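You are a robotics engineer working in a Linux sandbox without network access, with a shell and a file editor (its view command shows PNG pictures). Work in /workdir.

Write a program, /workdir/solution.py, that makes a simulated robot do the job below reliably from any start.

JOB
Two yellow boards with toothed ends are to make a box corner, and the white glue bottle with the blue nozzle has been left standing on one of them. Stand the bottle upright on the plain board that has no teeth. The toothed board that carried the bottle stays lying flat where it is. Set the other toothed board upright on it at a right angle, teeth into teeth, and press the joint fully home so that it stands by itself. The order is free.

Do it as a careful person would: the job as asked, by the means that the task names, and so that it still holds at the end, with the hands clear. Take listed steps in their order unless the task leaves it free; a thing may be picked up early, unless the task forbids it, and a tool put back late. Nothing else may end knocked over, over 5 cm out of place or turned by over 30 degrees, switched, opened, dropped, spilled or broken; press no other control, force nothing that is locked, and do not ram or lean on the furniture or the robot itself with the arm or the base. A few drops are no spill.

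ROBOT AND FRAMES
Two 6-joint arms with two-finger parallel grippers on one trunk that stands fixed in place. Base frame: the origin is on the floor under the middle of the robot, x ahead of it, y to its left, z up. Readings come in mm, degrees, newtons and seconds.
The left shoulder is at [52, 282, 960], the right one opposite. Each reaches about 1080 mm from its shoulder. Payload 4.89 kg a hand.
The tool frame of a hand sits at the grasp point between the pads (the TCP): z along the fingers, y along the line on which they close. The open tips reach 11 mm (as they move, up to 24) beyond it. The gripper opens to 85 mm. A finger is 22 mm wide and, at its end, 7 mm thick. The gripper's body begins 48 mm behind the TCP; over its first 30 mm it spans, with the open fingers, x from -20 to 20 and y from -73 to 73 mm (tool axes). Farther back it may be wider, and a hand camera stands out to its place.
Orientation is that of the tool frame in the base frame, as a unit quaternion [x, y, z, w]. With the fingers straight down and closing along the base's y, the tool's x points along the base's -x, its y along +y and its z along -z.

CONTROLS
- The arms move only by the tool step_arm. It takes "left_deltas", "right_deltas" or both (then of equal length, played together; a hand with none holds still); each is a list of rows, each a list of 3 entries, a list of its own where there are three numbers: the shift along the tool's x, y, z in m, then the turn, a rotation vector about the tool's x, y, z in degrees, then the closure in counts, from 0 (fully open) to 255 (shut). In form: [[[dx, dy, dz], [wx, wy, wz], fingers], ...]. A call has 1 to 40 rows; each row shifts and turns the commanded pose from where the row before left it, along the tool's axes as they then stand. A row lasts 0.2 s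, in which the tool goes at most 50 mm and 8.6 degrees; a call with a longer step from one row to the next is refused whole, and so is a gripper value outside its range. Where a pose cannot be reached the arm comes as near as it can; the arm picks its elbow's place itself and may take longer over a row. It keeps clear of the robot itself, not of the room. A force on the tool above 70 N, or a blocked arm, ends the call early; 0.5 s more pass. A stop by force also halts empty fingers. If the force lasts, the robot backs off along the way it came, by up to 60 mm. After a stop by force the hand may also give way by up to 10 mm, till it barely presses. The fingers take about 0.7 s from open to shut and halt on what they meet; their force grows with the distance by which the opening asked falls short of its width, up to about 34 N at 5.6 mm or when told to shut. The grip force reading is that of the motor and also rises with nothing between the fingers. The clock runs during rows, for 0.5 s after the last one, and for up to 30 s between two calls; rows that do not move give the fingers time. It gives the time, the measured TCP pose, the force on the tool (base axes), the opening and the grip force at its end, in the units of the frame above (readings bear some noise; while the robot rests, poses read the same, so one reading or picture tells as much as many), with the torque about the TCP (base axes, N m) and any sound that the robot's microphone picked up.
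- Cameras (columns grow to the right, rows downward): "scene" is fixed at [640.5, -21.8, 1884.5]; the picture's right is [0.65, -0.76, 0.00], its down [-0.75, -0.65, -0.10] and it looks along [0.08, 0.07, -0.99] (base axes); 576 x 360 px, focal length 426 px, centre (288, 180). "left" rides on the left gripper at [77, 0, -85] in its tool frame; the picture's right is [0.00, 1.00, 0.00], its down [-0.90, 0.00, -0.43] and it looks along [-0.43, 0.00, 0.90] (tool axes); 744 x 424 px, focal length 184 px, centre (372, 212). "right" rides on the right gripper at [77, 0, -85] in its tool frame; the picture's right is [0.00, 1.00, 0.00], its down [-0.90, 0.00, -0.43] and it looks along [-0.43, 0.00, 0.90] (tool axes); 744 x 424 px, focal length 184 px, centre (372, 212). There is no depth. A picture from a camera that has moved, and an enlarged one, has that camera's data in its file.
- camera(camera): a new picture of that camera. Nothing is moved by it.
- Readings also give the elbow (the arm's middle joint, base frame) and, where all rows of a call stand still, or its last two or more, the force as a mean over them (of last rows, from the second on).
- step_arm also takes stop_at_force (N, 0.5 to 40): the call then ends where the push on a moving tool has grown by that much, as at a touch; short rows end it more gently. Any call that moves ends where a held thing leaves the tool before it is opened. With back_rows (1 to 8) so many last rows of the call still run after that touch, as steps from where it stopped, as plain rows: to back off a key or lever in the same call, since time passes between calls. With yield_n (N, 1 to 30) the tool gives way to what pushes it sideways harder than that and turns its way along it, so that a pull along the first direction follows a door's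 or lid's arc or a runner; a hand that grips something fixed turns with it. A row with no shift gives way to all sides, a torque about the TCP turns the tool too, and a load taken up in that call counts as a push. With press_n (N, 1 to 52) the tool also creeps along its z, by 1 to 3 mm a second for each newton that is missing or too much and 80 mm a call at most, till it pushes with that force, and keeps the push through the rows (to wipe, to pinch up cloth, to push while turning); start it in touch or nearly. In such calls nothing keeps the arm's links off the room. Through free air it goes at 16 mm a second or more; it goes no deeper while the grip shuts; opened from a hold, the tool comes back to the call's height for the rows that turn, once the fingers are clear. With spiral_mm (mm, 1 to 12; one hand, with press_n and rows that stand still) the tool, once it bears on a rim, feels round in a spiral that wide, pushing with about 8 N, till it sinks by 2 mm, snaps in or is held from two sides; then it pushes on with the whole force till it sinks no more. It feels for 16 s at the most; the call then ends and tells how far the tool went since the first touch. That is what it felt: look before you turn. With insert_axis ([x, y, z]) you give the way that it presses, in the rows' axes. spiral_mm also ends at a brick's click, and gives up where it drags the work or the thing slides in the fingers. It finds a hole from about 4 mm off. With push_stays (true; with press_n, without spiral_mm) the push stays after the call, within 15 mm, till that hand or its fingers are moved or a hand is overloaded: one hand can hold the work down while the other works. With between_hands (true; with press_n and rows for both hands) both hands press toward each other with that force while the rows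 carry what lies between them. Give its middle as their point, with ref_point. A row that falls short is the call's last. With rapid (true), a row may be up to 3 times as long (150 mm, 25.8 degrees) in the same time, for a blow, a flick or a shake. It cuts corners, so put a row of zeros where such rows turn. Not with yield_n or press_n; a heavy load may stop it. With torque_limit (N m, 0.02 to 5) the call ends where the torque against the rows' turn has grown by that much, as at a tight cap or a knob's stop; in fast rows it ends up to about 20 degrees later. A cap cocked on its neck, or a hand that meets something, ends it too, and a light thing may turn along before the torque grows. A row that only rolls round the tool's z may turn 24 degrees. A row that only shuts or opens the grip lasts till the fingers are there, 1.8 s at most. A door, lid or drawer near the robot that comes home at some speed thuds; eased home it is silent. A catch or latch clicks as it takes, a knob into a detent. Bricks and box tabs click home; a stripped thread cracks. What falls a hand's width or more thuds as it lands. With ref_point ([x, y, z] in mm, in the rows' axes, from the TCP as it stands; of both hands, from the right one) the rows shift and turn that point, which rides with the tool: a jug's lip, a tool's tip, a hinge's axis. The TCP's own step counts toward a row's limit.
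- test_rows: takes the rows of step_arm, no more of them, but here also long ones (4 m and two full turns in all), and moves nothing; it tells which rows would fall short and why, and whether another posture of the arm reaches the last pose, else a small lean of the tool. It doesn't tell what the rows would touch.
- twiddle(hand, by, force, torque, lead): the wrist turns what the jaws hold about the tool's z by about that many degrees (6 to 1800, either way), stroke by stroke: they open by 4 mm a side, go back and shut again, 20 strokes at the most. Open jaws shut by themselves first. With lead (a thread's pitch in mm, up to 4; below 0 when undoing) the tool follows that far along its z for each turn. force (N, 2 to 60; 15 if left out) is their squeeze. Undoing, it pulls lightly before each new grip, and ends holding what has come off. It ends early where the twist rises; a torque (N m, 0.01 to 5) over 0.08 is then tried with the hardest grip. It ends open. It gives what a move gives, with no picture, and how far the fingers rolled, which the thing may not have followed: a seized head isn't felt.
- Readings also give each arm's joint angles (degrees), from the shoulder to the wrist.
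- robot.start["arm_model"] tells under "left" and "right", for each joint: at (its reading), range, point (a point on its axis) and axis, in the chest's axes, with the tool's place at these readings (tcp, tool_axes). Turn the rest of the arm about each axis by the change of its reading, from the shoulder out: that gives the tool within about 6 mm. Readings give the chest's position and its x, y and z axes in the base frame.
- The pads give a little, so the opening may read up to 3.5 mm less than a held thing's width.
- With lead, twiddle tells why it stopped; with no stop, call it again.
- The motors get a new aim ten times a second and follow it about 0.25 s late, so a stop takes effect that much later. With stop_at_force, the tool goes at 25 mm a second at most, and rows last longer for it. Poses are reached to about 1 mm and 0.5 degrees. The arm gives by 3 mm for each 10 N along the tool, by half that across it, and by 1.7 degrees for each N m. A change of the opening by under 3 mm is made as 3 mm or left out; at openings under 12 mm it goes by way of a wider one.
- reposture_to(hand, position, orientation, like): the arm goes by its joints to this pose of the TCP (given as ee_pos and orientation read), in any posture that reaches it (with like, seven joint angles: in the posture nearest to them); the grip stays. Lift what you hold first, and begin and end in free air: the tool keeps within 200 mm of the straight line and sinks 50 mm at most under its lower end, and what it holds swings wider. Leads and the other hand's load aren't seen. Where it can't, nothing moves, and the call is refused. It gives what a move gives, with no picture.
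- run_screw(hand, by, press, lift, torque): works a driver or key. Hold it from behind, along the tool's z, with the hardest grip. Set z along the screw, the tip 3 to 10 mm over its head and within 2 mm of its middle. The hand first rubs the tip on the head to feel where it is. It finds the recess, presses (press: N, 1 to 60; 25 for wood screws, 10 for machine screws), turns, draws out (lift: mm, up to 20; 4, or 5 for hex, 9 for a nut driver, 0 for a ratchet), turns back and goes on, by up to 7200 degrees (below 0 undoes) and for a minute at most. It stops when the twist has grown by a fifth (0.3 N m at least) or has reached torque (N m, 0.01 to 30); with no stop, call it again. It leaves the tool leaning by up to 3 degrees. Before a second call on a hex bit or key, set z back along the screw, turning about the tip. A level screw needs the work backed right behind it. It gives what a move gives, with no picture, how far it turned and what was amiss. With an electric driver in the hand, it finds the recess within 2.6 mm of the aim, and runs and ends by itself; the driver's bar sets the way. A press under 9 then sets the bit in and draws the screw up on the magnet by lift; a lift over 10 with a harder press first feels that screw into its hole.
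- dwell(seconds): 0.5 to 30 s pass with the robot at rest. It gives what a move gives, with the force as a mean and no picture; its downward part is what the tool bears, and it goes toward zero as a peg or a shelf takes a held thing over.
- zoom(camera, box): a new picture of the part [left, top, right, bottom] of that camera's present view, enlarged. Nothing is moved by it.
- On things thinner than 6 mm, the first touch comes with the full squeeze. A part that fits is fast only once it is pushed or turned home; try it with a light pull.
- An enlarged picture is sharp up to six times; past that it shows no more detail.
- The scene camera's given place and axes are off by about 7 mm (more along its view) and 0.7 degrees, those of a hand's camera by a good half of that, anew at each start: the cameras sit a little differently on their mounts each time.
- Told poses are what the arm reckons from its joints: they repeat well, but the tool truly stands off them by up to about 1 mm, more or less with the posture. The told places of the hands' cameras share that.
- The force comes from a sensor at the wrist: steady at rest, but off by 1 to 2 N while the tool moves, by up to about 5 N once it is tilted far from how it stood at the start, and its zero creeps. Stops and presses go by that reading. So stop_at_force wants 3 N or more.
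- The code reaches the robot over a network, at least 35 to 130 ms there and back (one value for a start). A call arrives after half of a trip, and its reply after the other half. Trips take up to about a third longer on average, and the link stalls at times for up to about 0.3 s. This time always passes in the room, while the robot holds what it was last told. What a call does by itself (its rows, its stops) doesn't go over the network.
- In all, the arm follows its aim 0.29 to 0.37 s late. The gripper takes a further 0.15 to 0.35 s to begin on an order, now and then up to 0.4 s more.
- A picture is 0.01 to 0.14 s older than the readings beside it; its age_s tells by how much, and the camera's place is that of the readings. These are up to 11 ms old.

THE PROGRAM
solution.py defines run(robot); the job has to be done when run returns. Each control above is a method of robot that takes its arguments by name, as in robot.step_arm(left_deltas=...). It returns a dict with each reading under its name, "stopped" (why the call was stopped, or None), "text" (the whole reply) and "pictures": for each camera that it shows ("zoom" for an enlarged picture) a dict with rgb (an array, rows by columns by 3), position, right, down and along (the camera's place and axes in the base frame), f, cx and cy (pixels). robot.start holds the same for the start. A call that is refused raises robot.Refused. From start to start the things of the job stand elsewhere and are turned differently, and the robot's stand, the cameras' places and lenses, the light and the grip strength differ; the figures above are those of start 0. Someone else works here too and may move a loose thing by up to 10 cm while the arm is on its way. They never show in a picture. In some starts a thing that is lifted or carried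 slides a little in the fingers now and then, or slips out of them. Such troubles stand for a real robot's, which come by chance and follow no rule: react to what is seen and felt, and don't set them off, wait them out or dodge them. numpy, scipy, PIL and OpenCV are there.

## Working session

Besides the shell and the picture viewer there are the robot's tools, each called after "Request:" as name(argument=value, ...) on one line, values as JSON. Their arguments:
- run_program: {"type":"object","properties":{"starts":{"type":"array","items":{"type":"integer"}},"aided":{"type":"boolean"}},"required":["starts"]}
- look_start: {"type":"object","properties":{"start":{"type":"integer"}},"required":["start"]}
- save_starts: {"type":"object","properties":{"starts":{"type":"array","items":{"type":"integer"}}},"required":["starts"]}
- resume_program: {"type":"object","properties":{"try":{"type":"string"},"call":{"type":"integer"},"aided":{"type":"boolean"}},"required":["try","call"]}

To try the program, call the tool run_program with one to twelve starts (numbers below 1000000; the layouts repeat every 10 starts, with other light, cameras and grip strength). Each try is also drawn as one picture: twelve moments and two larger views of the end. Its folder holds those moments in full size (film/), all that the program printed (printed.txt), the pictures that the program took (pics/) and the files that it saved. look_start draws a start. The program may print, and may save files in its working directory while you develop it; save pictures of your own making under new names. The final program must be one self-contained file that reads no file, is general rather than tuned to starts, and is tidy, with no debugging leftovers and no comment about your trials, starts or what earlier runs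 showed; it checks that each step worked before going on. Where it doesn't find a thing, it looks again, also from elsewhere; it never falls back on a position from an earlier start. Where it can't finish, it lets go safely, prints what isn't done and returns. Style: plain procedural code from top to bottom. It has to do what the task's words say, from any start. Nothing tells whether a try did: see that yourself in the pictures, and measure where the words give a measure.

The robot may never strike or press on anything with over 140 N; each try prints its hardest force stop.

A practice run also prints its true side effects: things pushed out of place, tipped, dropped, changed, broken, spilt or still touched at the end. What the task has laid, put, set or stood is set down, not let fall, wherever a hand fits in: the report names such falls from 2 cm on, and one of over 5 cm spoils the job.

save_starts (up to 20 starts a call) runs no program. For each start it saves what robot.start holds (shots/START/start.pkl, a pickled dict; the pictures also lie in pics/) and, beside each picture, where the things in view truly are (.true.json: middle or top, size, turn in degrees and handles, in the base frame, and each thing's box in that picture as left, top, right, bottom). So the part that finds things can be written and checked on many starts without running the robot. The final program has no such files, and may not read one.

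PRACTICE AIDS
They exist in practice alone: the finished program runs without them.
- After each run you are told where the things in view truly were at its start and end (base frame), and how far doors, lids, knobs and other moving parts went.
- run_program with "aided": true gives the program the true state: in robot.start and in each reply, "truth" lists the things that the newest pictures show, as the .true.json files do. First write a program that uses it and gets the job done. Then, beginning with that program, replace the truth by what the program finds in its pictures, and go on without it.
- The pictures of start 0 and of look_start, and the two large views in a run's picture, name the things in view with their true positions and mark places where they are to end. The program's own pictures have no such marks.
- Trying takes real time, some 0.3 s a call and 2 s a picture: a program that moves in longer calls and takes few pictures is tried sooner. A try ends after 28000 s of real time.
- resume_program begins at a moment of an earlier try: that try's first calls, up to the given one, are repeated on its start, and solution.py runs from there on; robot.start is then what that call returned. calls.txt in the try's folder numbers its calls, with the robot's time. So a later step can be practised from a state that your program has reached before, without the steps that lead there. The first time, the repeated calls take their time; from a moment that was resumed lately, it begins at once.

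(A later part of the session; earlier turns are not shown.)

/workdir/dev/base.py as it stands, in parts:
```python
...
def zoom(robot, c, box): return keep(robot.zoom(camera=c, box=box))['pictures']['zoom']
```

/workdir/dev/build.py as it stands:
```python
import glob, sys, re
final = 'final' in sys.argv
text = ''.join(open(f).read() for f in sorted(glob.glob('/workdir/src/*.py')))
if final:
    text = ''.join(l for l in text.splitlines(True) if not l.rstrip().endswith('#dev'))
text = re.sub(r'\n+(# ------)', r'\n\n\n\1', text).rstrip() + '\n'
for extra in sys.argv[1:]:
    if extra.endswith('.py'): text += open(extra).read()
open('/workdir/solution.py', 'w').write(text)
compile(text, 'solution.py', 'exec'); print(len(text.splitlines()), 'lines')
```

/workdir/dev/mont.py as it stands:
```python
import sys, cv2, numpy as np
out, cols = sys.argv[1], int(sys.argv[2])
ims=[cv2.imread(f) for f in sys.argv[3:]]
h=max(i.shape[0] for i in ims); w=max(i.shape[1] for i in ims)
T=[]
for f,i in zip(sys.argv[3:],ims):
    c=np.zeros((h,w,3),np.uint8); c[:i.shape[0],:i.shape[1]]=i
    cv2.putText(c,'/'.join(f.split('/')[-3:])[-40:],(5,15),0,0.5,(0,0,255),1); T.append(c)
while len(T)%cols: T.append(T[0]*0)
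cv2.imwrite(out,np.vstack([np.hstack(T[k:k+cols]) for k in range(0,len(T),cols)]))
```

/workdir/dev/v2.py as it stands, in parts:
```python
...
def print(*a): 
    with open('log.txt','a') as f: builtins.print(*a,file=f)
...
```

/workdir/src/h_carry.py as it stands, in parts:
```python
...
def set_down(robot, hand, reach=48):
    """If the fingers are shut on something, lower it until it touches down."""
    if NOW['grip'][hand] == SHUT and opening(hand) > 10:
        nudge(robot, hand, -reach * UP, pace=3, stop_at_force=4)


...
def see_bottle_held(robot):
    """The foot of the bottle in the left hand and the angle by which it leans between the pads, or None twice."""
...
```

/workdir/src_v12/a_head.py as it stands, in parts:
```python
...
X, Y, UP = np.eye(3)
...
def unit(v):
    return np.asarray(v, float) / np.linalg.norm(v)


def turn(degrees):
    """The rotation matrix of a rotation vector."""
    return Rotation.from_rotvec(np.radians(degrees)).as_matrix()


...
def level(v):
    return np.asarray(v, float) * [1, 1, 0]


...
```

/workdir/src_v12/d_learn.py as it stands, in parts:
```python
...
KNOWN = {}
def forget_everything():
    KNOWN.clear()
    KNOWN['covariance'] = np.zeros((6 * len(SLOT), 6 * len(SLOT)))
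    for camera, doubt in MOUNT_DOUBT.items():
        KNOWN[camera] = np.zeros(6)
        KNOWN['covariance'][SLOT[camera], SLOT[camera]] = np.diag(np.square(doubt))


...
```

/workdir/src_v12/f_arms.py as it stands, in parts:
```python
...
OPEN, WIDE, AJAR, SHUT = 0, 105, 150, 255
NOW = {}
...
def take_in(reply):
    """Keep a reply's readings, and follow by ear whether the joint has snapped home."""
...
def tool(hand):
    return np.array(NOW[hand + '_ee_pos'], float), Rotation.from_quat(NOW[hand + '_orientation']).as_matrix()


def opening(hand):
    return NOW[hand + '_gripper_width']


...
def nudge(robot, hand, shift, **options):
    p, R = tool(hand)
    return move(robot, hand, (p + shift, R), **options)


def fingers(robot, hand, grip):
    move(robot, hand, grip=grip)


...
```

```bash
cd /workdir && cat src/f_arms.py src/g_find.py
```

```text
# ---------------------------------------------------------------- arms and cameras

OPEN, WIDE, AJAR, SHUT = 0, 105, 150, 255
NOW = {}


def note(*words):  #dev
    with open('log.txt', 'a') as log:  #dev
        print('%6.1f' % NOW['time_s'], *[np.round(w, 2).tolist() if isinstance(w, (np.ndarray, float)) else w for w in words], file=log)  #dev
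#dev
#dev
def take_in(reply):
    """Keep a reply's readings, and follow by ear whether the joint has snapped home."""
    NOW.update(reply)
    for line in reply['text'].splitlines():
        if line.startswith('heard:'):
            note(line)  #dev
            for word in line.replace(',', ' ').split():
                NOW['snapped'] = {'snap': True, 'pop': False}.get(word, NOW['snapped'])
    return reply


def begin(robot):
    NOW.clear()
    NOW.update(snapped=False, grip={'left': OPEN, 'right': OPEN}, lens={})
    take_in(robot.start)
    forget_everything()
    for hand in ('left', 'right'):
        pic, (p, R) = robot.start['pictures'][hand], tool(hand)
        NOW['lens'][hand] = {**{key: pic[key] @ R for key in ('right', 'down', 'along')},
                             'position': (pic['position'] - p) @ R}


def tool(hand):
    return np.array(NOW[hand + '_ee_pos'], float), Rotation.from_quat(NOW[hand + '_orientation']).as_matrix()


def opening(hand):
    return NOW[hand + '_gripper_width']


def move(robot, hand, *poses, grip=None, pace=35, swing=7, rest=1, **options):
    """Take the tool through the poses, at most pace mm and swing degrees a row. True if it arrived."""
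    if grip is not None:
        NOW['grip'][hand] = grip
    grip = NOW['grip'][hand]
    p, R = tool(hand)
    rows = []
    for goal, axes in poses:
        twist = turn_of(R.T @ axes)
        count = int(max(1, np.ceil(np.linalg.norm(goal - p) / pace), np.ceil(np.linalg.norm(twist) / swing)))
        for k in range(count):
            shift = (goal - p) @ R @ turn(twist * k / count) / count / 1000
            rows.append([shift.tolist(), (twist / count).tolist(), grip])
        p, R = goal, axes
    rows += [[[0, 0, 0], [0, 0, 0], grip]] * rest
    for first in range(0, len(rows), 40):
        if take_in(robot.step_arm(**{hand + '_deltas': rows[first:first + 40]}, **options))['stopped']:
            break
    reached, axes = tool(hand)
    note('move', hand, reached, 'off', reached - p, turn_of(axes @ R.T), 'F', NOW[hand + '_ft_force'], 'w', opening(hand), (NOW['stopped'] or '')[:110])  #dev
    return not NOW['stopped'] and np.linalg.norm(reached - p) < 6 and np.linalg.norm(turn_of(axes @ R.T)) < 3


def nudge(robot, hand, shift, **options):
    p, R = tool(hand)
    return move(robot, hand, (p + shift, R), **options)


def fingers(robot, hand, grip):
    move(robot, hand, grip=grip)


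def carried(pose, before, after):
    """Where a held thing is once the tool has gone from one pose to another."""
    Q = after[1] @ before[1].T
    return after[0] + Q @ (pose[0] - before[0]), Q @ pose[1]


def leaning(azimuth, tilt, camera_side):
    """Tool axes: fingers tilted from straight down toward an azimuth, the camera ahead (1) or behind (-1)."""
    ahead, tilt = heading(azimuth), np.radians(tilt)
    return frame(np.sin(tilt) * ahead - np.cos(tilt) * UP, camera_side * (np.cos(tilt) * ahead + np.sin(tilt) * UP))


def look(robot, camera):
    return corrected({**take_in(robot.camera(camera=camera))['pictures'][camera], 'camera': camera})


def look_closer(robot, camera, points):
    """An enlarged picture of the part of a camera's view that holds these points."""
    wide = {**robot.start['pictures'][camera], 'camera': camera}
    if camera != 'scene':
        p, R = tool(camera)
        wide.update({key: R @ value for key, value in NOW['lens'][camera].items()})
        wide['position'] += p
    corrected(wide)
    uv, size = project(wide, points), np.array(wide['rgb'].shape[1::-1])
    low = np.clip(uv.min(0) - 3, 0, size - 40)
    high = np.clip(uv.max(0) + 3, low + 40, size)
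    reply = take_in(robot.zoom(camera=camera, box=[int(value) for value in (*low, *high)]))
    return corrected({**reply['pictures']['zoom'], 'camera': camera})


def corners(pose, low, high):
    """The corners of a box given in a pose's own axes."""
    return pose[0] + np.array([(x, y, z) for x in (low[0], high[0]) for y in (low[1], high[1])
                               for z in (low[2], high[2])]) @ pose[1].T


# ---------------------------------------------------------------- finding the things

# Poses from which each hand overlooks the bench: its usual one, then others to look again from.
OUTLOOKS = {
    'left': [(np.array(p, float), leaning(azimuth, tilt, -1)) for p, azimuth, tilt in
             [((600, 220, 1230), 0, 22), ((680, 370, 1200), 0, 12), ((560, 130, 1240), -15, 28)]],
    'right': [(np.array(p, float), leaning(azimuth, tilt, -1)) for p, azimuth, tilt in
              [((620, -250, 1200), 0, 25), ((700, -340, 1200), 0, 15), ((560, -200, 1230), 15, 28)]]}
WORK_HEIGHTS = (890, 870, 910, 850, 930)


def board_top():
    """The height of a lying board's upper face."""
    return KNOWN['flat'][0][2] + THICK / 2


def middle(pose):
    """A toothed board's pose, moved from its teeth to its middle."""
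    return pose[0] + pose[1][:, 1] * (BACK + LENGTH / 2), pose[1]


def inside(pose, point):
    """How far a point lies inside the outline of a lying board with this middle (below 0: outside)."""
    room = [WIDTH / 2, LENGTH / 2] - np.abs((point - pose[0]) @ pose[1])[:2]
    return room.min() if room.max() > 0 else -np.linalg.norm(room)


def look_at_board(robot, camera, poses, margin):
    boxes = [corners(pose, [-WIDTH / 2 - margin, BACK - margin, -THICK], [WIDTH / 2 + margin, DEPTH + margin, THICK])
             for pose in poses]
    return look_closer(robot, camera, np.vstack(boxes))


def sight(robot, hand, name):
    """Measure a lying toothed board again where it was last seen. True if it is there."""
    pic = look_at_board(robot, hand, [KNOWN[name]], 12)
    kept, other = (match_lying(pic, guess) for guess in (KNOWN[name], turned_over(KNOWN[name])))
    pose, share, scatter = other if other[1] > kept[1] + 0.04 else kept
    if share > 0.55 and not learn(name, pic, pose, scatter):
        note('anew', hand, name)  #dev
        lay_anew(name, pose)
        learn(name, pic, pose, scatter)
    note('sight', hand, name, share, other[1], pose[0], 'est', KNOWN[name][0], azimuth_of(KNOWN[name][1][:, 1]), pose[1][2, 2], 'mount', KNOWN[hand])  #dev
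    return share > 0.55


def align_scene_camera(robot, name):
    """Learn how the scene camera sits on its mount, from a board that a hand's camera has measured."""
    pic = look_at_board(robot, 'scene', [KNOWN[name]], 26)
    pose, share, scatter = match_lying(pic, KNOWN[name], 30)
    if share > 0.72:
        learn(name, pic, pose, scatter)
    note('align', name, share, pose[0] - KNOWN[name][0], KNOWN['scene'])  #dev


def search(robot, name, wide, top, is_it):
    """Search a hand camera's picture for the lying toothed board that passes the test. True if it is found."""
    for score, position, azimuth in rows_of_teeth(wide, top):
        guesses = [guess for guess in toothed_guesses(position, azimuth) if is_it(guess)]
        if score < 0.25 or not guesses:
            continue
        pic = look_at_board(robot, wide['camera'], guesses, 15)
        pose, share, scatter = max((match_lying(pic, guess, 20, 4.5) for guess in guesses), key=lambda fit: fit[1])
        note('search', wide['camera'], name, float(score), position, share, pose[0], azimuth_of(pose[1][:, 1]), pose[1][2, 2])  #dev
        if share > 0.6 and abs(pose[1][2, 2]) > 0.99 and is_it(pose):
            lay_anew(name, pose)
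            learn(name, pic, pose, scatter)
            return True
    return False


def find_carrier(robot):
    """Find the toothed board on which the bottle stands; it is the one that stays flat."""
    for outlook in OUTLOOKS['left']:
        move(robot, 'left', outlook)
        wide = look(robot, 'left')
        for top in WORK_HEIGHTS:
            foot, _ = spot_bottle(wide, top)
            note('first spot', foot)  #dev
            if foot is not None and search(robot, 'flat', wide, top, lambda pose: inside(middle(pose), foot) > -45):
                return True
    return False


def find_loose(robot):
    """Find the other toothed board, lying anywhere on the bench."""
    for outlook in OUTLOOKS['right']:
        move(robot, 'right', outlook)
        if 'loose' in KNOWN and sight(robot, 'right', 'loose'):
            return True
        flat = middle(KNOWN['flat'])
        if search(robot, 'loose', look(robot, 'right'), board_top(), lambda pose: inside(flat, pose[0]) < -5):
            return True
    return False


def match_plain(robot, camera, guess):
    """The plain board's pose near a guess, and the share of its edges that agree."""
    height = (board_top() - THICK / 2) * UP
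    guess, reach = (level(guess[0]) + height, guess[1]), np.array([WIDTH / 2 + 25, LENGTH / 2 + 25, THICK])
    pic = look_closer(robot, camera, corners(guess, -reach, reach))
    shifts = lattice([X, Y], [20, 20], 2)
    starts = [slide_board(pic, PLAIN, [pose], shifts, 1.3) for pose in swung(guess, UP, range(-4, 5))]
    fits = [fit_board(pic, PLAIN, start, [8, 8, 5, 0.5, 0.5, 2], (3, 2, 1.5, 1)) for start in starts]
    pose, share, _ = max(fits, key=lambda fit: fit[1])
    note('plain', camera, guess[0], '->', pose[0], azimuth_of(pose[1][:, 1]), share)  #dev
    return (level(pose[0]) + height, frame(UP, pose[1][:, 0])), share


def plain_guesses(robot, cameras, last):
    """Where each camera should look for the plain board: where it was, then at outlines off the toothed boards."""
    if last is not None:
        yield from ((camera, last) for camera in cameras)
    toothed = [middle(KNOWN[name]) for name in ('flat', 'loose') if name in KNOWN]
    for camera in cameras:
        found = plain_outlines(look(robot, camera), board_top())
        outlines = [(position, turn(azimuth * UP)) for _, position, azimuth in found
                    if all(inside(board, position) < -50 for board in toothed)]
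        yield from ((camera, outline) for outline in outlines[:2])


def see_plain(robot, cameras, last):
    """The plain board as the best of these cameras sees it now, or None. last: where it was, if known."""
    best, best_share = None, 0.6
    for camera, guess in plain_guesses(robot, cameras, last):
        pose, share = match_plain(robot, camera, guess)
        if share > best_share:
            best, best_share = pose, share
        if share > 0.75:
            break
    return best


def see_bottle(robot):
    """The foot of the standing bottle and the left camera's view of it, or None twice."""
    floor = board_top() - THICK / 4
    foot, _ = spot_bottle(look(robot, 'left'), floor)
    if foot is None:
        return None, None
    return spot_bottle(look_closer(robot, 'left', corners((foot, np.eye(3)), [-45, -45, -15], [45, 45, 195])), floor)


def see_fallen(robot, camera):
    """The pose of the bottle if this camera sees it lying on the bench or on a board, or None."""
    height, fits = board_top() + 4, []
    for rough, _ in possible_caps(look(robot, camera), height):
        pic = look_closer(robot, camera, corners((rough, np.eye(3)), [-45] * 3, [45] * 3))
        fits += [fit_fallen((pic, outline), cap) for cap, outline in possible_caps(pic, height)]
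    pose, misfit = min(fits, key=lambda fit: fit[1], default=(None, np.inf))
    note('fallen', camera, *([pose[0], pose[1][:, 2]] if pose else []), sorted(round(float(fit[1]), 2) for fit in fits))  #dev
    return pose if misfit < 0.7 and pose[0][2] < height + 60 else None


def close_views(robot, foot):
    """The left camera's views of blue patches that may be the cap of a bottle with its foot about here."""
    pic, cap = look(robot, 'left'), foot + CAP_HEIGHT * UP
    return [(pic, outline) for outline in blue_patches(pic) if np.linalg.norm(cap_by_size(pic, outline) - cap) < 90]


def see_bottle_near(robot, foot):
    """The standing bottle's foot from a close look at where it should be, or None."""
    fits = [fit_standing([view], foot, [30, 30, 1]) for view in close_views(robot, foot)]
    foot, misfit = min(fits, key=lambda fit: fit[1], default=(None, np.inf))
    note('bottle', foot, float(misfit))  #dev
    return foot if misfit < 1 else None
```

```bash
cd /workdir && cat src/i_join.py src/j_run.py
```

```text
# ---------------------------------------------------------------- standing the loose board up

# Places of the upright board's teeth in the joint's axes (along the row, outward, up), from home.
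BESIDE, OVER = np.array([0, 33, 0.0]), np.array([-0.1, 3, DEPTH + 2])
END_GRIP, TOP_GRIP, PALM = 13, 30, 48
HIGH_WATCH, LOW_WATCH = (170, 340), (78, 150)


def lying_axes(pose):
    """A lying toothed board's axes with z up: along its teeth, toward their tips, up."""
    return frame(UP, np.cross(pose[1][:, 1], UP))


def joint_axes(flat):
    """Along the flat board's row of teeth, toward their tips, and across its upper face."""
    return flat[1] * [1, 1, np.sign(flat[1][2, 2])]


def mated(flat, offset):
    """The pose of the upright board, teeth down and fit to mesh, at this offset from home."""
    row, _, up = joint_axes(flat).T
    return flat[0] + joint_axes(flat) @ offset, np.column_stack([-row, -up, np.cross(row, up)])


def offset_of(board, flat):
    return (board[0] - flat[0]) @ joint_axes(flat)


def top_of(board):
    return board[0] + BACK * board[1][:, 1]


def grip_depth(board):
    return (tool('right')[0] - top_of(board)) @ board[1][:, 1]


def steer(robot, board, goal, **options):
    """Move the held board to a pose. Gives where it should now be."""
    before = tool('right')
    move(robot, 'right', carried(before, board, goal), **options)
    KNOWN['upright'] = carried(board, before, tool('right'))
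    return KNOWN['upright']


def watching(back, height):
    """A pose of the left hand over the flat board, facing its teeth."""
    out = lying_axes(KNOWN['flat'])[:, 1]
    return KNOWN['flat'][0] - back * out + height * UP, leaning(azimuth_of(out), 35, -1)


def watch_joint(robot):
    """Bring the left camera close to the flat board's teeth. True if it sees them."""
    move(robot, 'left', watching(*HIGH_WATCH))
    last = KNOWN['flat'][0]
    if not sight(robot, 'left', 'flat'):
        wide = look(robot, 'left')
        if not search(robot, 'flat', wide, board_top(), lambda pose: np.linalg.norm(pose[0] - last) < 125):
            return False
    move(robot, 'left', watching(*LOW_WATCH))
    return sight(robot, 'left', 'flat')


def best_fit(pic, starts, doubt, reaches, others):
    """Of a toothed board's fits from several starts, the one that most edge points speak for: merit, pose, share."""
    fits = [fit_board(pic, TOOTHED, start, doubt, reaches, others) for start in starts]
    return max(((len(lone_edges(pic, TOOTHED, pose, others)[0]) * (share - 0.5), pose, share)
                for pose, share, _ in fits), key=lambda fit: fit[0])


def match_upright(pic, guess, spans, least=0.65):
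    """The upright board near a guess, or None. It may have slid down and twisted in the fingers.

    Every height is tried by itself, since rows of teeth also fit fairly well at wrong heights.
    """
    others = [(TOOTHED, KNOWN['flat'])]
    row, _, across = guess[1].T
    drops, fits = np.arange(-3, max(0, offset_of(guess, KNOWN['flat'])[2]) + 2, 3), []
    for twists, span in (((-1, 0, 1), spans[0]), (np.arange(-18, 19, 1.5), max(spans[0], 36))):
        shifts = lattice([row, across, UP], [span, spans[1], 1.5], 1.5)
        starts = [slide_board(pic, TOOTHED, swung((guess[0] - drop * UP, guess[1]), across, twists), shifts, 1, others)
                  for drop in drops]
        fits.append(best_fit(pic, starts, [3, 3, 3, 0.4, 1, 0.7], (1.5, 1, 0.5, 0.3), others))
        _, board, share = max(fits, key=lambda fit: fit[0])
        if share > 0.75:
            break
    note('upright', offset_of(guess, KNOWN['flat']), '->', offset_of(board, KNOWN['flat']), turn_of(board[1] @ mated(KNOWN['flat'], OVER)[1].T), share, 'depth', float(grip_depth(board)))  #dev
    if share < least:
        return None
    KNOWN['upright'] = board
    return board


def see_upright(robot, guess, spans=(30, 3)):
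    """The upright board as the left camera sees it whole, or None. spans: how far along and across it may be."""
    return match_upright(look_at_board(robot, 'left', [guess], spans[0]), guess, spans)


def straight_over(board, tilt=0):
    """Tool axes over a board: fingers down or tilted along its row of teeth, the camera toward the robot."""
    row = board[1][:, 0]
    return leaning(azimuth_of(row * np.sign(row[0])), tilt, -1)


def draw_out(robot, distance):
    """Slide the lying loose board toward its plain end with the fingertips, so that it juts out farther."""
    board = KNOWN['loose']
    ahead, R = lying_axes(board)[:, 1], straight_over(board, 25)
    spot = board[0] - 75 * ahead + THICK / 2 * UP
    if move(robot, 'right', (spot + 120 * UP, R), (spot + 28 * UP, R), grip=OPEN):
        nudge(robot, 'right', -24 * UP, pace=3, stop_at_force=4)
        pressed = tool('right')[0] - 7 * UP
        drawn = pressed - (distance + 4) * ahead
        move(robot, 'right', (pressed, R), (drawn, R), (drawn + 36 * UP, R), pace=3)
        lay_anew('loose', (board[0] - distance * ahead, board[1]))


def grip_lying(robot):
    """Take the loose board by the plain end, which juts out over the bench's edge. True if it is held."""
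    side_grip = frame([1, 1, 0], np.array([-1, 1, 0]))
    stations = [([-20, 70, 150], frame([0.26, 0, -0.97], heading(-110))),
                ([-60, -60, 170], frame([1, 0, -1], np.array([-1, 0, -1]))),
                ([-20, -70, 120], side_grip), ([0, -45, 0], side_grip), ([0, 0, 0], side_grip)]
    for offset, R in stations:
        axes = lying_axes(KNOWN['loose'])
        pose = (KNOWN['loose'][0] + axes @ (offset + (BACK + END_GRIP) * Y), axes @ R)
        if offset[2] > 0:
            move(robot, 'right', pose, grip=WIDE, swing=6)
            if not sight(robot, 'right', 'loose') or abs(KNOWN['loose'][0][2] - KNOWN['flat'][0][2]) > 8:
                return False
        elif not move(robot, 'right', pose, pace=25 if offset[1] else 5, stop_at_force=5):
            if NOW['stopped']:
                short = np.linalg.norm(tool('right')[0] - pose[0]) - offset[1]
                leave_board(robot)
                draw_out(robot, min(short, 40) + 12)
            return False
    pose, share, _ = match_lying(look_at_board(robot, 'left', [KNOWN['loose']], 12), KNOWN['loose'])
    note('leftview', pose[0] - KNOWN['loose'][0], share)  #dev
    unmoved = share > 0.55 and np.linalg.norm(level(pose[0] - KNOWN['loose'][0])) < 10
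    fit_to_mesh = KNOWN['loose'][1][:, 0] @ mated(KNOWN['flat'], BESIDE)[1][:, 0] > 0
    return unmoved and fit_to_mesh and shut_on_board(robot)


def shut_on_board(robot):
    fingers(robot, 'right', SHUT)
    return abs(opening('right') - THICK) < 4


def tip_up(robot):
    """Swing the gripped board up about the tips of its teeth, clear of the flat one. Gives its pose, or None."""
    lying, grip = KNOWN['loose'], tool('right')
    side, ahead, _ = lying_axes(lying).T
    pivot = lying[0] + DEPTH / 2 * ahead - THICK / 2 * UP
    draw = max(10, BESIDE[1] - offset_of((pivot + THICK / 2 * ahead, None), KNOWN['flat'])[1])
    poses = []
    for angle in range(0, 91, 5):
        Q, lift = turn(-angle * side), 1 + 3 * np.sin(np.radians(angle))
        poses.append((pivot + lift * UP - draw * min(1, angle / 30) * ahead + Q @ (grip[0] - pivot), Q @ grip[1]))
    KNOWN['upright'] = carried(lying, grip, poses[-1])
    move(robot, 'right', *poses)
    board = carried(lying, grip, tool('right'))
    angle = np.linalg.norm(turn_of(board[1] @ lying[1].T))
    if angle < 86 and opening('right') > 12:
        move(robot, 'right', *poses[int(angle // 5)::-1])
    return board if angle >= 86 else None


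def bring_beside(robot, board):
    """Carry the upright board just over the bench to its place beside the joint. Gives its pose, or None."""
    goal = mated(KNOWN['flat'], BESIDE + 4 * UP)
    for _ in range(12):
        board = see_upright(robot, board, (45, 6))
        if board is None or opening('right') < 12:
            return None
        way = goal[0] - board[0]
        distance = np.linalg.norm(level(way))
        if distance < 8:
            return board
        step = level(way) / np.ceil(distance / 70) + way[2] * UP * (grip_depth(board) > 7)
        board = steer(robot, board, (board[0] + step, goal[1]), pace=12)
    return None


def from_top(board, depth, tilt=0):
    """The tool's pose so far down the middle of the upright board's top."""
    return top_of(board) - depth * UP, straight_over(board, tilt)


def grip_top(robot, board):
    """Set the upright board down and take it anew from straight above. Gives its pose, or None."""
    upright = (board[0], frame(level(board[1][:, 2]), level(board[1][:, 0])))
    if board[1][2, 1] > -np.cos(np.radians(1.5)):
        board = steer(robot, board, upright, pace=8, swing=3)
    before = tool('right')
    set_down(robot, 'right')
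    board = carried(board, before, tool('right'))
    fingers(robot, 'right', AJAR)
    board = see_upright(robot, board)
    if board is None:
        return None
    (p, R), (goal, down) = tool('right'), from_top(board, TOP_GRIP)
    move(robot, 'right', (p, down), (goal - R[:, 1] * ((goal - p) @ R[:, 1]), down), pace=8, swing=6)
    return see_upright(robot, board) if shut_on_board(robot) else None


def take_lying(robot):
    """Find the lying loose board and stand it beside the joint, held from above. Gives its pose, or None."""
    if not find_loose(robot):
        return None
    KNOWN.pop('upright', None)
    if not (watch_joint(robot) and grip_lying(robot)):
        return None
    board = tip_up(robot)
    board = board and bring_beside(robot, board)
    return board and grip_top(robot, board)


def find_standing(robot):
    """The loose board, if it stands near where it was last upright, or None."""
    if 'upright' not in KNOWN:
        return None
    guess = mated(KNOWN['flat'], level(offset_of(KNOWN['upright'], KNOWN['flat'])) + OVER[2] * UP)
    return match_upright(look_at_board(robot, 'left', [guess], 75), guess, (75, 33), least=0.73)


def take_standing(robot, board):
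    """Take the standing board again, and bring it to the joint if it isn't there. Gives its pose, or None."""
    near = np.linalg.norm(level(offset_of(board, KNOWN['flat']))) < 50
    goal, R = from_top(board, TOP_GRIP) if near else from_top(board, END_GRIP + 3, 45)
    move(robot, 'right', (goal + 110 * UP, R), grip=OPEN)
    if not (move(robot, 'right', (goal, R), pace=5, stop_at_force=3) and shut_on_board(robot)):
        return None
    if near:
        return see_joint(robot, board)
    board = bring_beside(robot, steer(robot, board, (board[0] + 4 * UP, board[1])))
    return board and grip_top(robot, board)


# ---------------------------------------------------------------- making the joint

def match_flat(pic, board):
    """Follow the flat board, which the upright one may have pushed, in a picture of both. True if it is seen.

    Every width of the gap between them is tried by itself, since meshed teeth hide one another.
    """
    (p, R), others = KNOWN['flat'], [(TOOTHED, board)]
    row, out, _ = joint_axes((p, R)).T
    _, gap, height = offset_of(board, (p, R))
    for span in (0 if height > 11 else 5, 20):
        ways = np.unique(np.minimum(np.arange(-span, span + 1, 2.5), gap if height < DEPTH - 1.5 else np.inf))
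        twists, shifts = np.arange(-span, span + 1, 5) / 4, lattice([row], [span], 1)
        starts = [slide_board(pic, TOOTHED, swung((p + way * out, R), UP, twists), shifts, 1, others) for way in ways]
        _, flat, share = best_fit(pic, starts, [2, 2, 0.5, 0.1, 0.1, 0.5], (2, 1.5, 1, 0.5, 0.3), others)
        note('joint', offset_of(board, flat), 'flat', flat[0], share)  #dev
        if share > 0.65:
            KNOWN['flat'] = flat
            return True
    return False


def see_joint(robot, guess):
    """Measure both boards in one close picture of the teeth. Gives the upright one's pose, or None."""
    marks = np.array([(-84, -35, 45), (84, -35, 45), (0, -90, 10), (0, 15, 48)])
    pic = look_closer(robot, 'left', KNOWN['flat'][0] + marks @ joint_axes(KNOWN['flat']).T)
    board = match_upright(pic, guess, (5, 3)) or see_upright(robot, guess)
    return board if board and match_flat(pic, board) else None


def mesh_teeth(robot, board):
    """Bring the held board's teeth over the gaps and let them sink in. Gives its pose, or None."""
    misses = 0
    for _ in range(40):
        flat = KNOWN['flat']
        offset, aim = offset_of(board, flat), OVER + X * (0, 0.25, -0.25)[misses % 3]
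        skew = np.linalg.norm(turn_of(mated(flat, aim)[1] @ board[1].T))
        if grip_depth(board) < 16:
            board = grip_top(robot, board)
        elif offset[2] < DEPTH - 1.5 and offset[1] < 10 and skew < 2:
            return board
        elif offset[2] < DEPTH + 1:
            board = steer(robot, board, (board[0] + (DEPTH + 4 - offset[2]) * UP, board[1]), pace=8)
        elif skew < 0.7 and (np.abs(offset - aim) < [0.3, 1, 1]).all():
            board = steer(robot, board, (board[0] - 5 * UP, board[1]), pace=1, rest=2)
            misses += 1
        else:
            far = np.linalg.norm(offset - aim) > 10
            goal = mated(flat, aim + 2 * far * UP)
            board = steer(robot, board, (goal[0], goal[1] if skew > 0.5 else board[1]), pace=4, rest=2,
                          **({'stop_at_force': 6} if far else {}))
        board = board and see_joint(robot, board)
        if board is None or opening('right') < 12:
            return None
    return None


def seat(robot, board, shove):
    """Hold the meshed board halfway down and slide it in to the roots of the other's teeth. Gives its pose, or None.

    shove: how much farther in to go than the pictures ask for.
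    """
    for _ in range(7):
        _, outward, height = offset_of(board, KNOWN['flat'])
        if height < 11 and outward + shove < 1:
            return board
        if not 5 < height < 11:
            shift = (9 - height) * UP
        else:
            shift, shove = -(outward + shove + 0.2) * joint_axes(KNOWN['flat'])[:, 1], 0
        board = see_joint(robot, steer(robot, board, (board[0] + shift, board[1]), pace=1.5, stop_at_force=12))
        if board is None:
            return None
    return board


def press_with_palm(robot, force):
    """Open the fingers around the meshed board, press on its top with the palm and come away."""
    home = mated(KNOWN['flat'], np.zeros(3))
    fingers(robot, 'right', WIDE)
    move(robot, 'right', from_top(home, PALM - 14), pace=15, stop_at_force=10)
    move(robot, 'right', from_top(home, PALM + 26), pace=2, stop_at_force=force)
    move(robot, 'right', from_top(home, -35), pace=20)


def joint_is_home(robot):
    """Whether the joint has snapped in, and the board stands square and at the bottom of the gaps."""
    board = see_joint(robot, mated(KNOWN['flat'], 9 * UP))
    return (board is not None and NOW['snapped'] and (np.abs(offset_of(board, KNOWN['flat'])) < 2.5).all()
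            and abs(board[1][2, 1]) > np.cos(np.radians(2)))


def press_home(robot):
    """Press the seated board in with the fingers, then home with the palm. True if it then stands there."""
    nudge(robot, 'right', -24 * UP, pace=1.5, stop_at_force=28)
    for force in (36, 40):
        press_with_palm(robot, force)
        if joint_is_home(robot):
            return True
    return False


def leave_board(robot):
    """Set down what the right hand holds, open it and draw it back and up."""
    set_down(robot, 'right')
    fingers(robot, 'right', WIDE)
    p, R = tool('right')
    if p[2] < board_top() + 250:
        back = p - 60 * R[:, 2]
        move(robot, 'right', (back, R), (level(back) + (board_top() + 290) * UP, R), pace=25)
    move(robot, 'right', OUTLOOKS['right'][0])


def join_boards(robot):
    """Stand the loose board up and press it into the flat one. True if the joint is made."""
    pressed = False
    for _ in range(8):
        standing = find_standing(robot)
        board = take_standing(robot, standing) if standing else take_lying(robot)
        board = board and mesh_teeth(robot, board)
        board = board and seat(robot, board, shove=4 if pressed and not NOW['snapped'] else 0)
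        pressed = board is not None
        joined = pressed and press_home(robot)
        leave_board(robot)
        if joined:
            return True
    return False


# ---------------------------------------------------------------- the job

def run(robot):
    begin(robot)
    move(robot, 'right', OUTLOOKS['right'][0])
    if not find_carrier(robot):
        print('Not done: the bottle and the board under it were not found, so nothing was moved.')
        return
    plain, joined = None, False
    try:
        sight(robot, 'right', 'flat')
        align_scene_camera(robot, 'flat')
        if find_loose(robot):
            align_scene_camera(robot, 'loose')
        plain = move_bottle(robot, None)
        if plain is not None:
            joined = join_boards(robot)
            move(robot, 'left', watching(*HIGH_WATCH))
            plain = move_bottle(robot, plain)
    except robot.Refused as refusal:
        print('Stopped, because a call was refused:', refusal)
        for leave in (leave_bottle, leave_board):
            with suppress(robot.Refused):
                leave(robot)
    if plain is None:
        print('Not done: the bottle is not seen standing on the plain board.')
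    if not joined:
        print('Not done: the toothed boards are not joined.')
    note('END', plain is not None, joined)  #dev
```

```bash
cd /workdir && cut -c1-230 runs/061_start91532/log.txt | sed -n '1,9p;58,72p'; ls runs/061_start91532/pics | grep png | tr '\n' ' '; cat src/e_bottle.py
```

```text
   2.1 move right [620.3, -250.8, 1200.3] off [0.3, -0.8, 0.3] [0.0, 0.04, 0.0] F [1.2, 1.0, 1.6] w 85.1 
   3.9 move left [600.7, 220.1, 1230.0] off [0.7, 0.1, 0.0] [0.07, -0.01, 0.25] F [-0.8, -0.6, -0.4] w 85.1 
   3.9 first spot [759.34, 24.76, 889.61]
   3.9 search left flat 0.56 [734.0, -104.0, 880.48] 0.81 [743.82, -105.76, 879.32] -90.14 1.0
   3.9 sight right flat 0.86 0.68 [754.66, -105.98, 879.52] est [747.97, -106.15, 878.95] -90.3 1.0 mount [-0.05, -2.09, -3.98, 0.21, 0.12, -0.43]
   3.9 align flat 0.67 [-2.59, 8.31, -4.45] [0.0, 0.0, 0.0, 0.0, 0.0, 0.0]
   7.4 move right [620.8, -249.9, 1199.2] off [0.8, 0.1, -0.8] [0.0, 0.04, 0.0] F [1.6, 0.5, 2.5] w 85.1 
   7.4 search right loose 0.56 [918.0, -144.0, 878.95] 0.95 [916.63, -144.13, 878.5] 89.68 1.0
   7.4 align loose 0.87 [-0.79, 8.83, -4.91] [-7.37, -4.37, 0.26, 0.11, 0.69, -0.3]
  62.4 move left [749.8, 573.9, 1217.8] off [0.11, 0.27, -0.25] [0.0, 0.0, 0.0] F [-4.4, -1.4, -2.5] w 84.8 
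  67.5 move left [600.7, 219.6, 1230.7] off [0.7, -0.4, 0.7] [-0.02, 0.21, 0.11] F [-0.5, -0.3, 0.1] w 84.8 
  67.5 plain left [809.42, 479.15, 878.52] -> [809.21, 481.46, 878.76] 107.56 0.9
  67.5 survey [809.21, 481.46, 878.52] [816.59, 484.52, 883.7]
  69.2 move right [620.4, -249.9, 1199.6] off [0.4, 0.1, -0.4] [0.0, 0.04, 0.0] F [1.0, 0.8, 1.9] w 85.1 
  69.2 sight right loose 0.91 0.82 [915.55, -141.26, 877.82] est [915.46, -141.24, 877.88] 89.95 1.0 mount [1.35, -2.29, -4.19, 0.27, 0.29, -0.6]
  73.5 move left [746.5, 65.7, 1218.4] off [-0.42, -0.5, -0.13] [0.2, -0.28, -0.02] F [-2.0, -0.2, -1.3] w 84.8 
  73.5 sight left flat 0.97 0.85 [746.48, -102.65, 879.02] est [746.68, -103.43, 878.61] -90.08 1.0 mount [1.64, -0.81, 2.36, -0.26, 0.04, -0.01]
  76.6 move left [747.3, -25.9, 1029.1] off [0.51, -0.47, 0.49] [-0.23, 0.15, 0.03] F [-1.8, -0.3, -1.0] w 84.8 
  76.6 sight left flat 0.83 0.69 [746.77, -104.34, 879.25] est [746.69, -103.44, 878.86] -90.05 1.0 mount [1.58, -1.43, 2.09, -0.32, 0.06, -0.04]
  80.4 move right [895.4, -253.0, 1028.4] off [0.11, 0.33, 0.16] [0.0, -0.07, -0.12] F [0.6, -0.1, 1.6] w 50.4 
  80.4 anew right loose
  80.4 sight right loose 0.92 0.92 [916.49, -142.59, 862.84] est [916.52, -142.56, 863.64] 89.83 1.0 mount [1.59, -2.17, -4.46, 0.26, 0.3, -0.6]
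  81.7 move right [895.5, -253.1, 1028.4] off [0.1, -0.1, 0.0] [0.07, -0.09, 0.01] F [0.6, 0.2, 1.3] w 50.4 
  84.1 move right [879.6, -253.4, 1178.6] off [-0.2, -0.27, 0.21] [0.0, 0.0, 0.0] F [0.8, 0.5, 1.6] w 50.4 
000_left.png 000_right.png 000_scene.png 003_left.png 004_zoom.png 005_zoom.png 007_zoom.png 009_right.png 010_zoom.png 011_zoom.png 014_left.png 015_zoom.png 016_left.png 017_zoom.png 020_zoom.png 021_left.png 022_zoom.png 024_zoom.png 025_left.png 028_left.png 030_left.png 032_left.png 035_left.png 037_left.png 039_left.png 042_left.png 044_left.png 046_left.png 049_left.png 051_left.png 053_left.png 056_left.png 058_left.png 060_left.png 063_left.png 065_left.png 067_left.png 068_zoom.png 076_zoom.png 077_left.png 078_zoom.png 080_zoom.png 083_zoom.png 085_zoom.png 088_zoom.png 094_zoom.png 096_zoom.png 099_zoom.png 101_zoom.png 107_zoom.png 110_zoom.png 112_zoom.png 115_zoom.png 121_zoom.png 123_zoom.png 126_zoom.png 128_zoom.png 134_zoom.png 137_zoom.png 139_zoom.png 141_zoom.png 147_zoom.png 150_zoom.png 152_zoom.png 154_zoom.png 160_zoom.png 162_zoom.png 165_zoom.png 167_zoom.png 173_zoom.png 175_zoom.png 177_zoom.png 180_zoom.png 187_zoom.png 188_left.png 189_zoom.png 
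# ---------------------------------------------------------------- seeing the bottle

# Its blue cap and nozzle as rings (height over the foot, radius), its body as ovals (height, two half axes).
BLUE_PARTS = [[(133, 14), (148.3, 14.2), (150.7, 7.2)], [(150.7, 7.2), (174.6, 3.1)]]
BODY = [(3, 32, 20), (95, 33, 21), (112, 27, 19), (130, 13, 13)]
CAP_HEIGHT = 148
INSET = 1.0  # pixels by which a patch's outline lies inside the thing's true edge
CIRCLE = np.array([heading(a) for a in range(0, 360, 10)])


def blue_patches(pic):
    """The outlines of the blue patches of a picture."""
    red, green, blue = np.moveaxis(smooth(pic), 2, 0)
    mask = ((blue - red) / (blue + red + 30) > 0.1) & (green < 0.92 * blue)
    outlines = cv2.findContours(mask.astype(np.uint8), cv2.RETR_EXTERNAL, cv2.CHAIN_APPROX_NONE)[0]
    return [outline[:, 0] + 0.5 for outline in outlines if len(outline) >= 14]


def blue_gaps(pic, outline, foot, axes):
    """How many pixels each point of an outline lies outside the silhouette of the cap and nozzle."""
    normals = np.vstack([CIRCLE, CIRCLE @ turn(5 * UP)])[:, :2].T
    parts = [project(pic, foot + np.vstack([r * CIRCLE + h * UP for h, r in part]) @ axes.T) for part in BLUE_PARTS]
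    return np.minimum(*[(outline @ normals - (rings @ normals).max(0)).max(1) for rings in parts]) + INSET


def cap_by_size(pic, outline):
    """The cap's rough place, from the direction and the width of its outline."""
    width = min(cv2.minAreaRect(outline.astype(np.float32))[1]) + 2 * INSET
    way = ray(pic, outline.mean(0))
    return pic['position'] + way * pic['f'] * 28.4 / width / (way @ pic['along'])


def possible_caps(pic, height):
    """The blue patches that have about the cap's size if they are at this height over the bench: place, outline."""
    for outline in blue_patches(pic):
        way = ray(pic, outline.mean(0))
        reach = (height - pic['position'][2]) / min(way[2], -1e-3)
        cap = pic['position'] + reach * way
        on_bench = SEARCH_X[0] < cap[0] < SEARCH_X[-1] and SEARCH_Y[0] < cap[1] < SEARCH_Y[-1]
        if on_bench and np.linalg.norm(cap_by_size(pic, outline) - cap) < 0.4 * reach:
            yield cap, outline


def fit_blue(views, pose_of, guess, doubt, starts):
    """The numbers, near a guess, whose pose of the bottle explains views (picture, blue outline); and the misfit.

    The misfit is 1 where the outlines are as far off as can be put up with.
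    A part of an outline may stray, since the cap's shaded side hardly looks blue.
    """
    views = [(pic, outline[outline[:, 1] > 2]) for pic, outline in views]

    def misses(numbers):
        gaps = [blue_gaps(pic, outline, *pose_of(numbers)) for pic, outline in views]
        softened = [np.arcsinh(gap) * np.sqrt(min(1, 25 / len(gap))) for gap in gaps]
        return np.concatenate([*softened, (numbers - guess) / doubt])

    best = min((least_squares(misses, start, max_nfev=40) for start in starts), key=lambda fit: fit.cost).x
    foot, axes = pose_of(best)
    pixels = [pic['f'] / np.linalg.norm(foot + CAP_HEIGHT * axes[:, 2] - pic['position']) for pic, _ in views]
    return best, max(np.percentile(np.abs(blue_gaps(pic, outline, foot, axes)), 65) / (1 + 1.5 * scale)
                     for (pic, outline), scale in zip(views, pixels))


def fit_standing(views, foot, doubt):
    """The foot of the upright bottle near a guess, and the misfit."""
    starts = [foot, cap_by_size(*views[-1]) - CAP_HEIGHT * UP]
    return fit_blue(views, lambda place: (place, np.eye(3)), foot, doubt, starts)


def fit_fallen(view, cap):
    """The pose of the bottle, lying with its cap near a guess, and the misfit."""
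    def pose_of(numbers):
        axes = frame(turn(numbers[3] * UP) @ turn(numbers[4] * Y) @ X, UP)
        return numbers[:3] - CAP_HEIGHT * axes[:, 2], axes

    starts = [[*cap, azimuth, 0] for azimuth in range(0, 360, 60)]
    numbers, misfit = fit_blue([view], pose_of, [*cap, 0, 0], [40, 40, 14, np.inf, 9], starts)
    return pose_of(numbers), misfit


def spot_bottle(pic, floor):
    """The foot of the bottle, if the picture shows it upright at about this height; and its view."""
    best = (1, None, None)
    for cap, outline in possible_caps(pic, floor + CAP_HEIGHT):
        foot, misfit = fit_standing([(pic, outline)], cap - CAP_HEIGHT * UP, [50, 50, 1])
        if misfit < best[0]:
            best = (misfit, foot, (pic, outline))
    return best[1:]


def bottle_azimuth(pics, foot):
    """The direction of the bottle's long side, from its body's outline."""
    oval = np.sign(CIRCLE) * np.abs(CIRCLE) ** 0.7
    body = np.vstack([oval * [a, b, 0] + h * UP for h, a, b in BODY])
    azimuths = np.arange(0, 180, 5)
    scores = np.zeros(len(azimuths))
    for pic in pics:
        field = cv2.GaussianBlur(edge_field(smooth(pic), 0.05), (0, 0), 1.5)
        for k, azimuth in enumerate(azimuths):
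            hull = cv2.convexHull(project(pic, foot + body @ turn(azimuth * UP).T).astype(np.float32))[:, 0]
            side = np.roll(hull, -1, axis=0) - hull
            angle, length = 2 * np.arctan2(side[:, 0], -side[:, 1]), np.linalg.norm(side, axis=1)
            found = sample(field, hull + np.linspace(0.1, 0.9, 5)[:, None, None] * side).mean(0)
            scores[k] += np.average(found[:, 0] * np.cos(angle) + found[:, 1] * np.sin(angle), weights=length)
    return float(azimuths[scores.argmax()])
```

```bash
cd /workdir && d=runs/061_start62051; python3 dev/mont.py /tmp/m1.png 2 $d/pics/065_left.png $d/pics/070_left.png $d/pics/072_left.png $d/pics/077_left.png $d/pics/081_left.png $d/pics/091_left.png
```

```text
(no output)
```

View /tmp/m1.png

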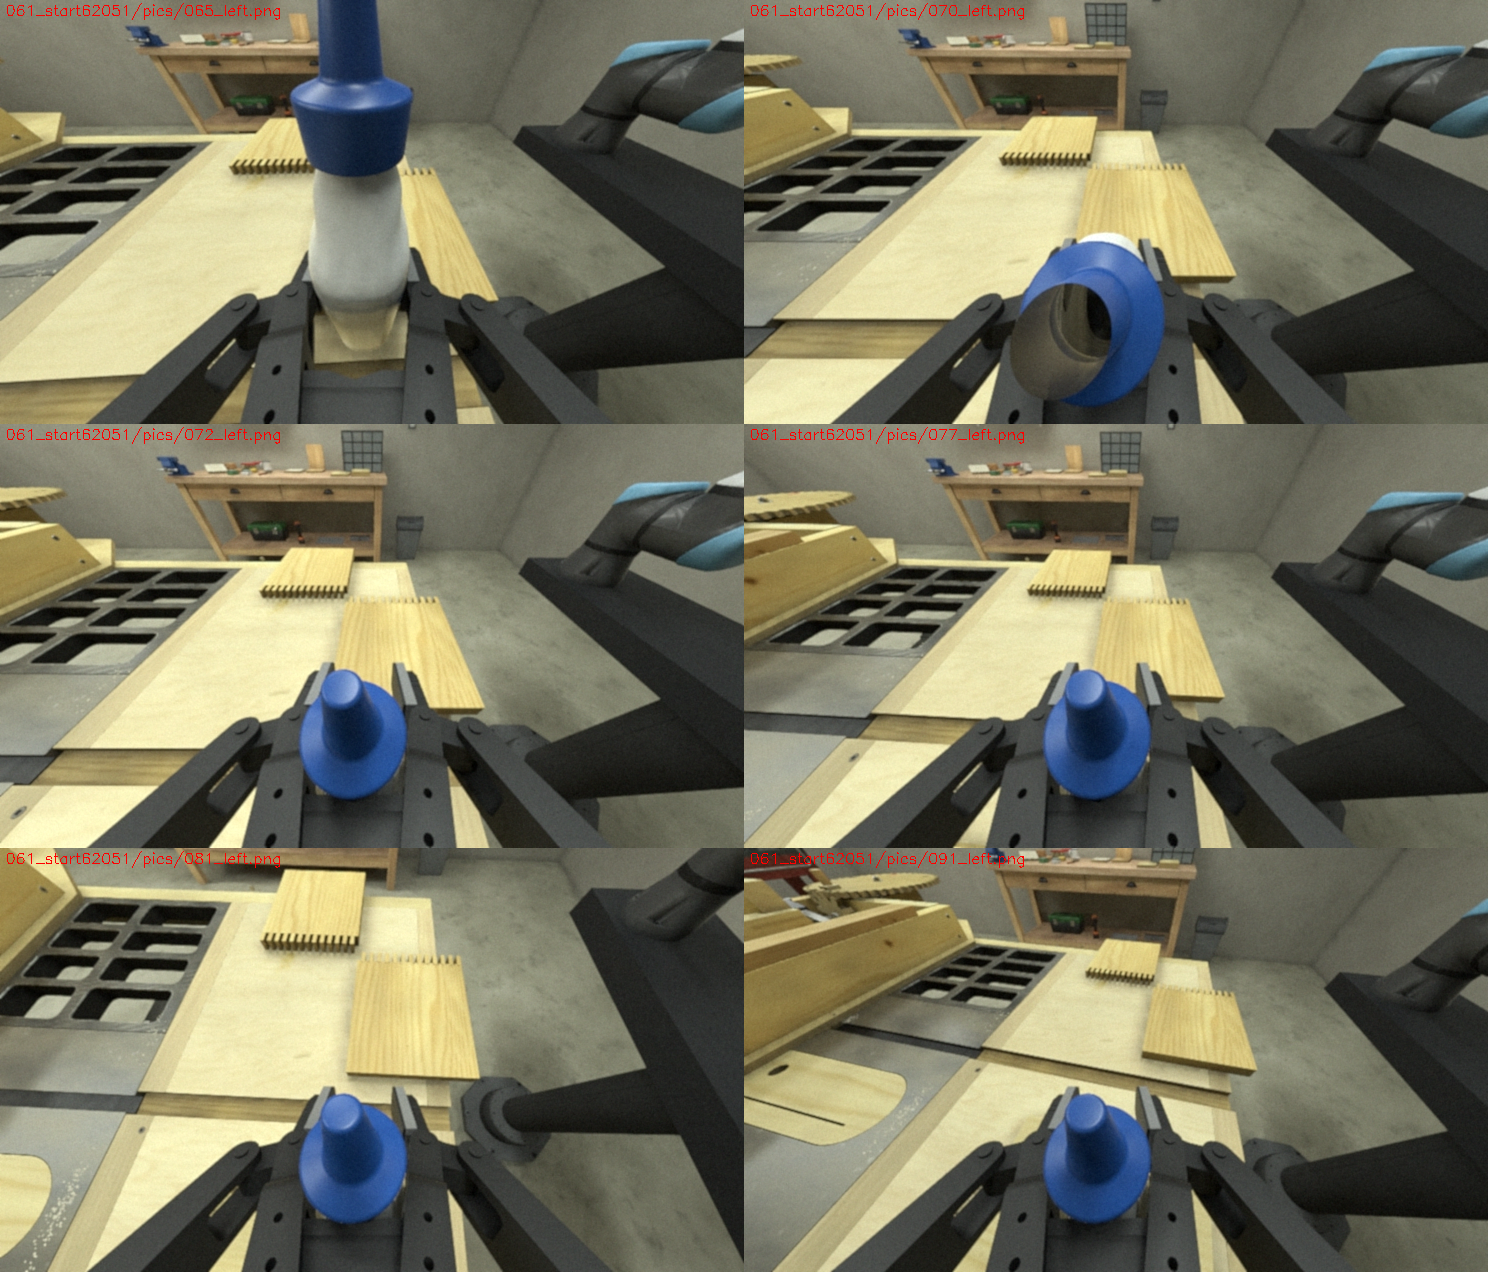

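View /workdir/runs/061_start62051/film/06_86s.png

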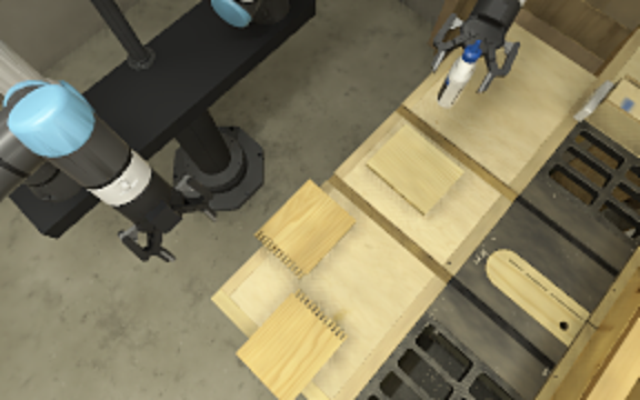

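```bash
cd /workdir && cat > dev/x1.py <<'EOF'

def begin2(robot):
    NOW.clear()
    NOW.update(snapped=False, grip={'left': SHUT, 'right': OPEN}, lens={})
    take_in(robot.start)
    forget_everything()
    KNOWN['flat'] = (np.array([696.8, -155.4, 879.5]), turn(180 * UP))

def run(robot):
    begin2(robot)
    def show(tag):
        r = take_in(robot.dwell(seconds=0.5))
        print(tag, np.round(tool('left')[0], 1), 'F', r['left_ft_force'], 'T', r['left_ft_torque'], 'w', opening('left'), r['left_grasp_force'])
        foot, lean = see_bottle_held(robot)
        print('   foot', None if foot is None else np.round(foot, 1), lean)
        robot.zoom(camera='scene', box=[330, 60, 480, 200])
    show('held')
    set_down(robot, 'left', 90)
    show('down')
    fingers(robot, 'left', OPEN)
    show('open')
    for k in range(4):
        nudge(robot, 'left', -10 * unit(level(tool('left')[1][:, 2])), pace=5)
        show('back%d' % k)
    for k in range(2):
        nudge(robot, 'left', 8 * UP, pace=5)
        show('up%d' % k)
EOF
python3 dev/build.py dev/x1.py
```

```text
1401 lines
```

Request:
resume_program(try="061_start62051", call=78)

```text
start 62051: the program ran to its end; ended at 103 s after 35 calls; force stops 0; side effects: none; picture: runs/062_start62051/film.png
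truly, at the start (base frame, mm): glue bottle middle [710.0, -20.0, 976.0], turned -90.0 degrees; uncut blank middle [798.0, 259.0, 879.0], turned 178.0 degrees; yellow pine side board middle [697.0, -60.0, 879.0], turned -90.0 degrees
truly, at the end (base frame, mm): glue bottle middle [786.0, 227.0, 976.0], turned -77.0 degrees; uncut blank middle [798.0, 259.0, 879.0], turned 178.0 degrees; yellow pine side board middle [697.0, -60.0, 879.0], turned -90.0 degrees; yellow pine end board middle [865.0, -283.0, 879.0], turned 90.0 degrees
held [ 792.1  199.4 1000.8] F [-1.4, 1.1, 0.3] T [0.24, -0.02, 0.21] w 39.6 36.1
   foot [789.8 230.6 905.8] -0.014702848822770096
down [792.3 199.  991.3] F [-1.1, 0.5, 2.6] T [0.25, -0.02, 0.25] w 39.6 37.1
   foot [790.1 230.3 896.2] -0.02896952345559571
open [792.3 199.3 991.1] F [-1.3, 0.7, 2.7] T [0.33, 0.02, 0.23] w 85.1 0.1
   foot [800.3 185.4 901.9] 18.565173070200643
back0 [790.1 209.  991.6] F [-1.6, 0.8, 2.6] T [0.25, -0.03, 0.25] w 85.1 0.1
   foot [789.  232.5 893.8] -0.20945913894241996
back1 [787.7 218.6 991.3] F [-1.3, 0.8, 2.6] T [0.26, -0.01, 0.23] w 85.1 0.0
   foot [790.6 226.9 892.8] 1.6113064754509778
back2 [785.8 228.  991.1] F [-0.7, 0.9, 2.8] T [0.3, 0.05, 0.14] w 85.1 0.1
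   foot [791.8 221.5 892.9] 3.0888866122463785
back3 [783.1 237.9 991.4] F [-1.2, 0.6, 2.8] T [0.3, 0.02, 0.22] w 85.1 0.1
   foot [778.4 286.3 905.7] -25.692994814416913
up0 [783.5 238.3 998.6] F [-1.3, 1.0, 2.9] T [0.29, 0.02, 0.21] w 85.1 0.1
   foot [779.1 283.2 903. ] -24.538515712220036
up1 [ 783.4  238.1 1007.2] F [-1.3, 0.8, 2.5] T [0.26, 0.0, 0.22] w 85.1 0.0
   foot [792.2 222.3 890.3] 1.845077160494592
```

```bash
cd /workdir && d=runs/062_start62051; ls $d/pics | grep png | tr '\n' ' '; python3 dev/mont.py /tmp/m1.png 3 $(ls $d/pics/*_left.png | tail -9); python3 dev/mont.py /tmp/m2.png 3 $(ls $d/pics/*_zoom.png | tail -9); python3 -c "
import cv2
for n in ('m1','m2'):
    i=cv2.imread('/tmp/%s.png'%n); print(i.shape); s=1500/i.shape[1]; cv2.imwrite('/tmp/%s.png'%n, cv2.resize(i,None,fx=s,fy=s,interpolation=cv2.INTER_AREA))"
```

```text
092_left.png 094_left.png 095_zoom.png 098_left.png 099_zoom.png 103_left.png 104_zoom.png 107_left.png 108_zoom.png 112_left.png 113_zoom.png 116_left.png 117_zoom.png 121_left.png 122_zoom.png 125_left.png 126_zoom.png 130_left.png 131_zoom.png (1272, 2232, 3)
(1080, 1728, 3)
```

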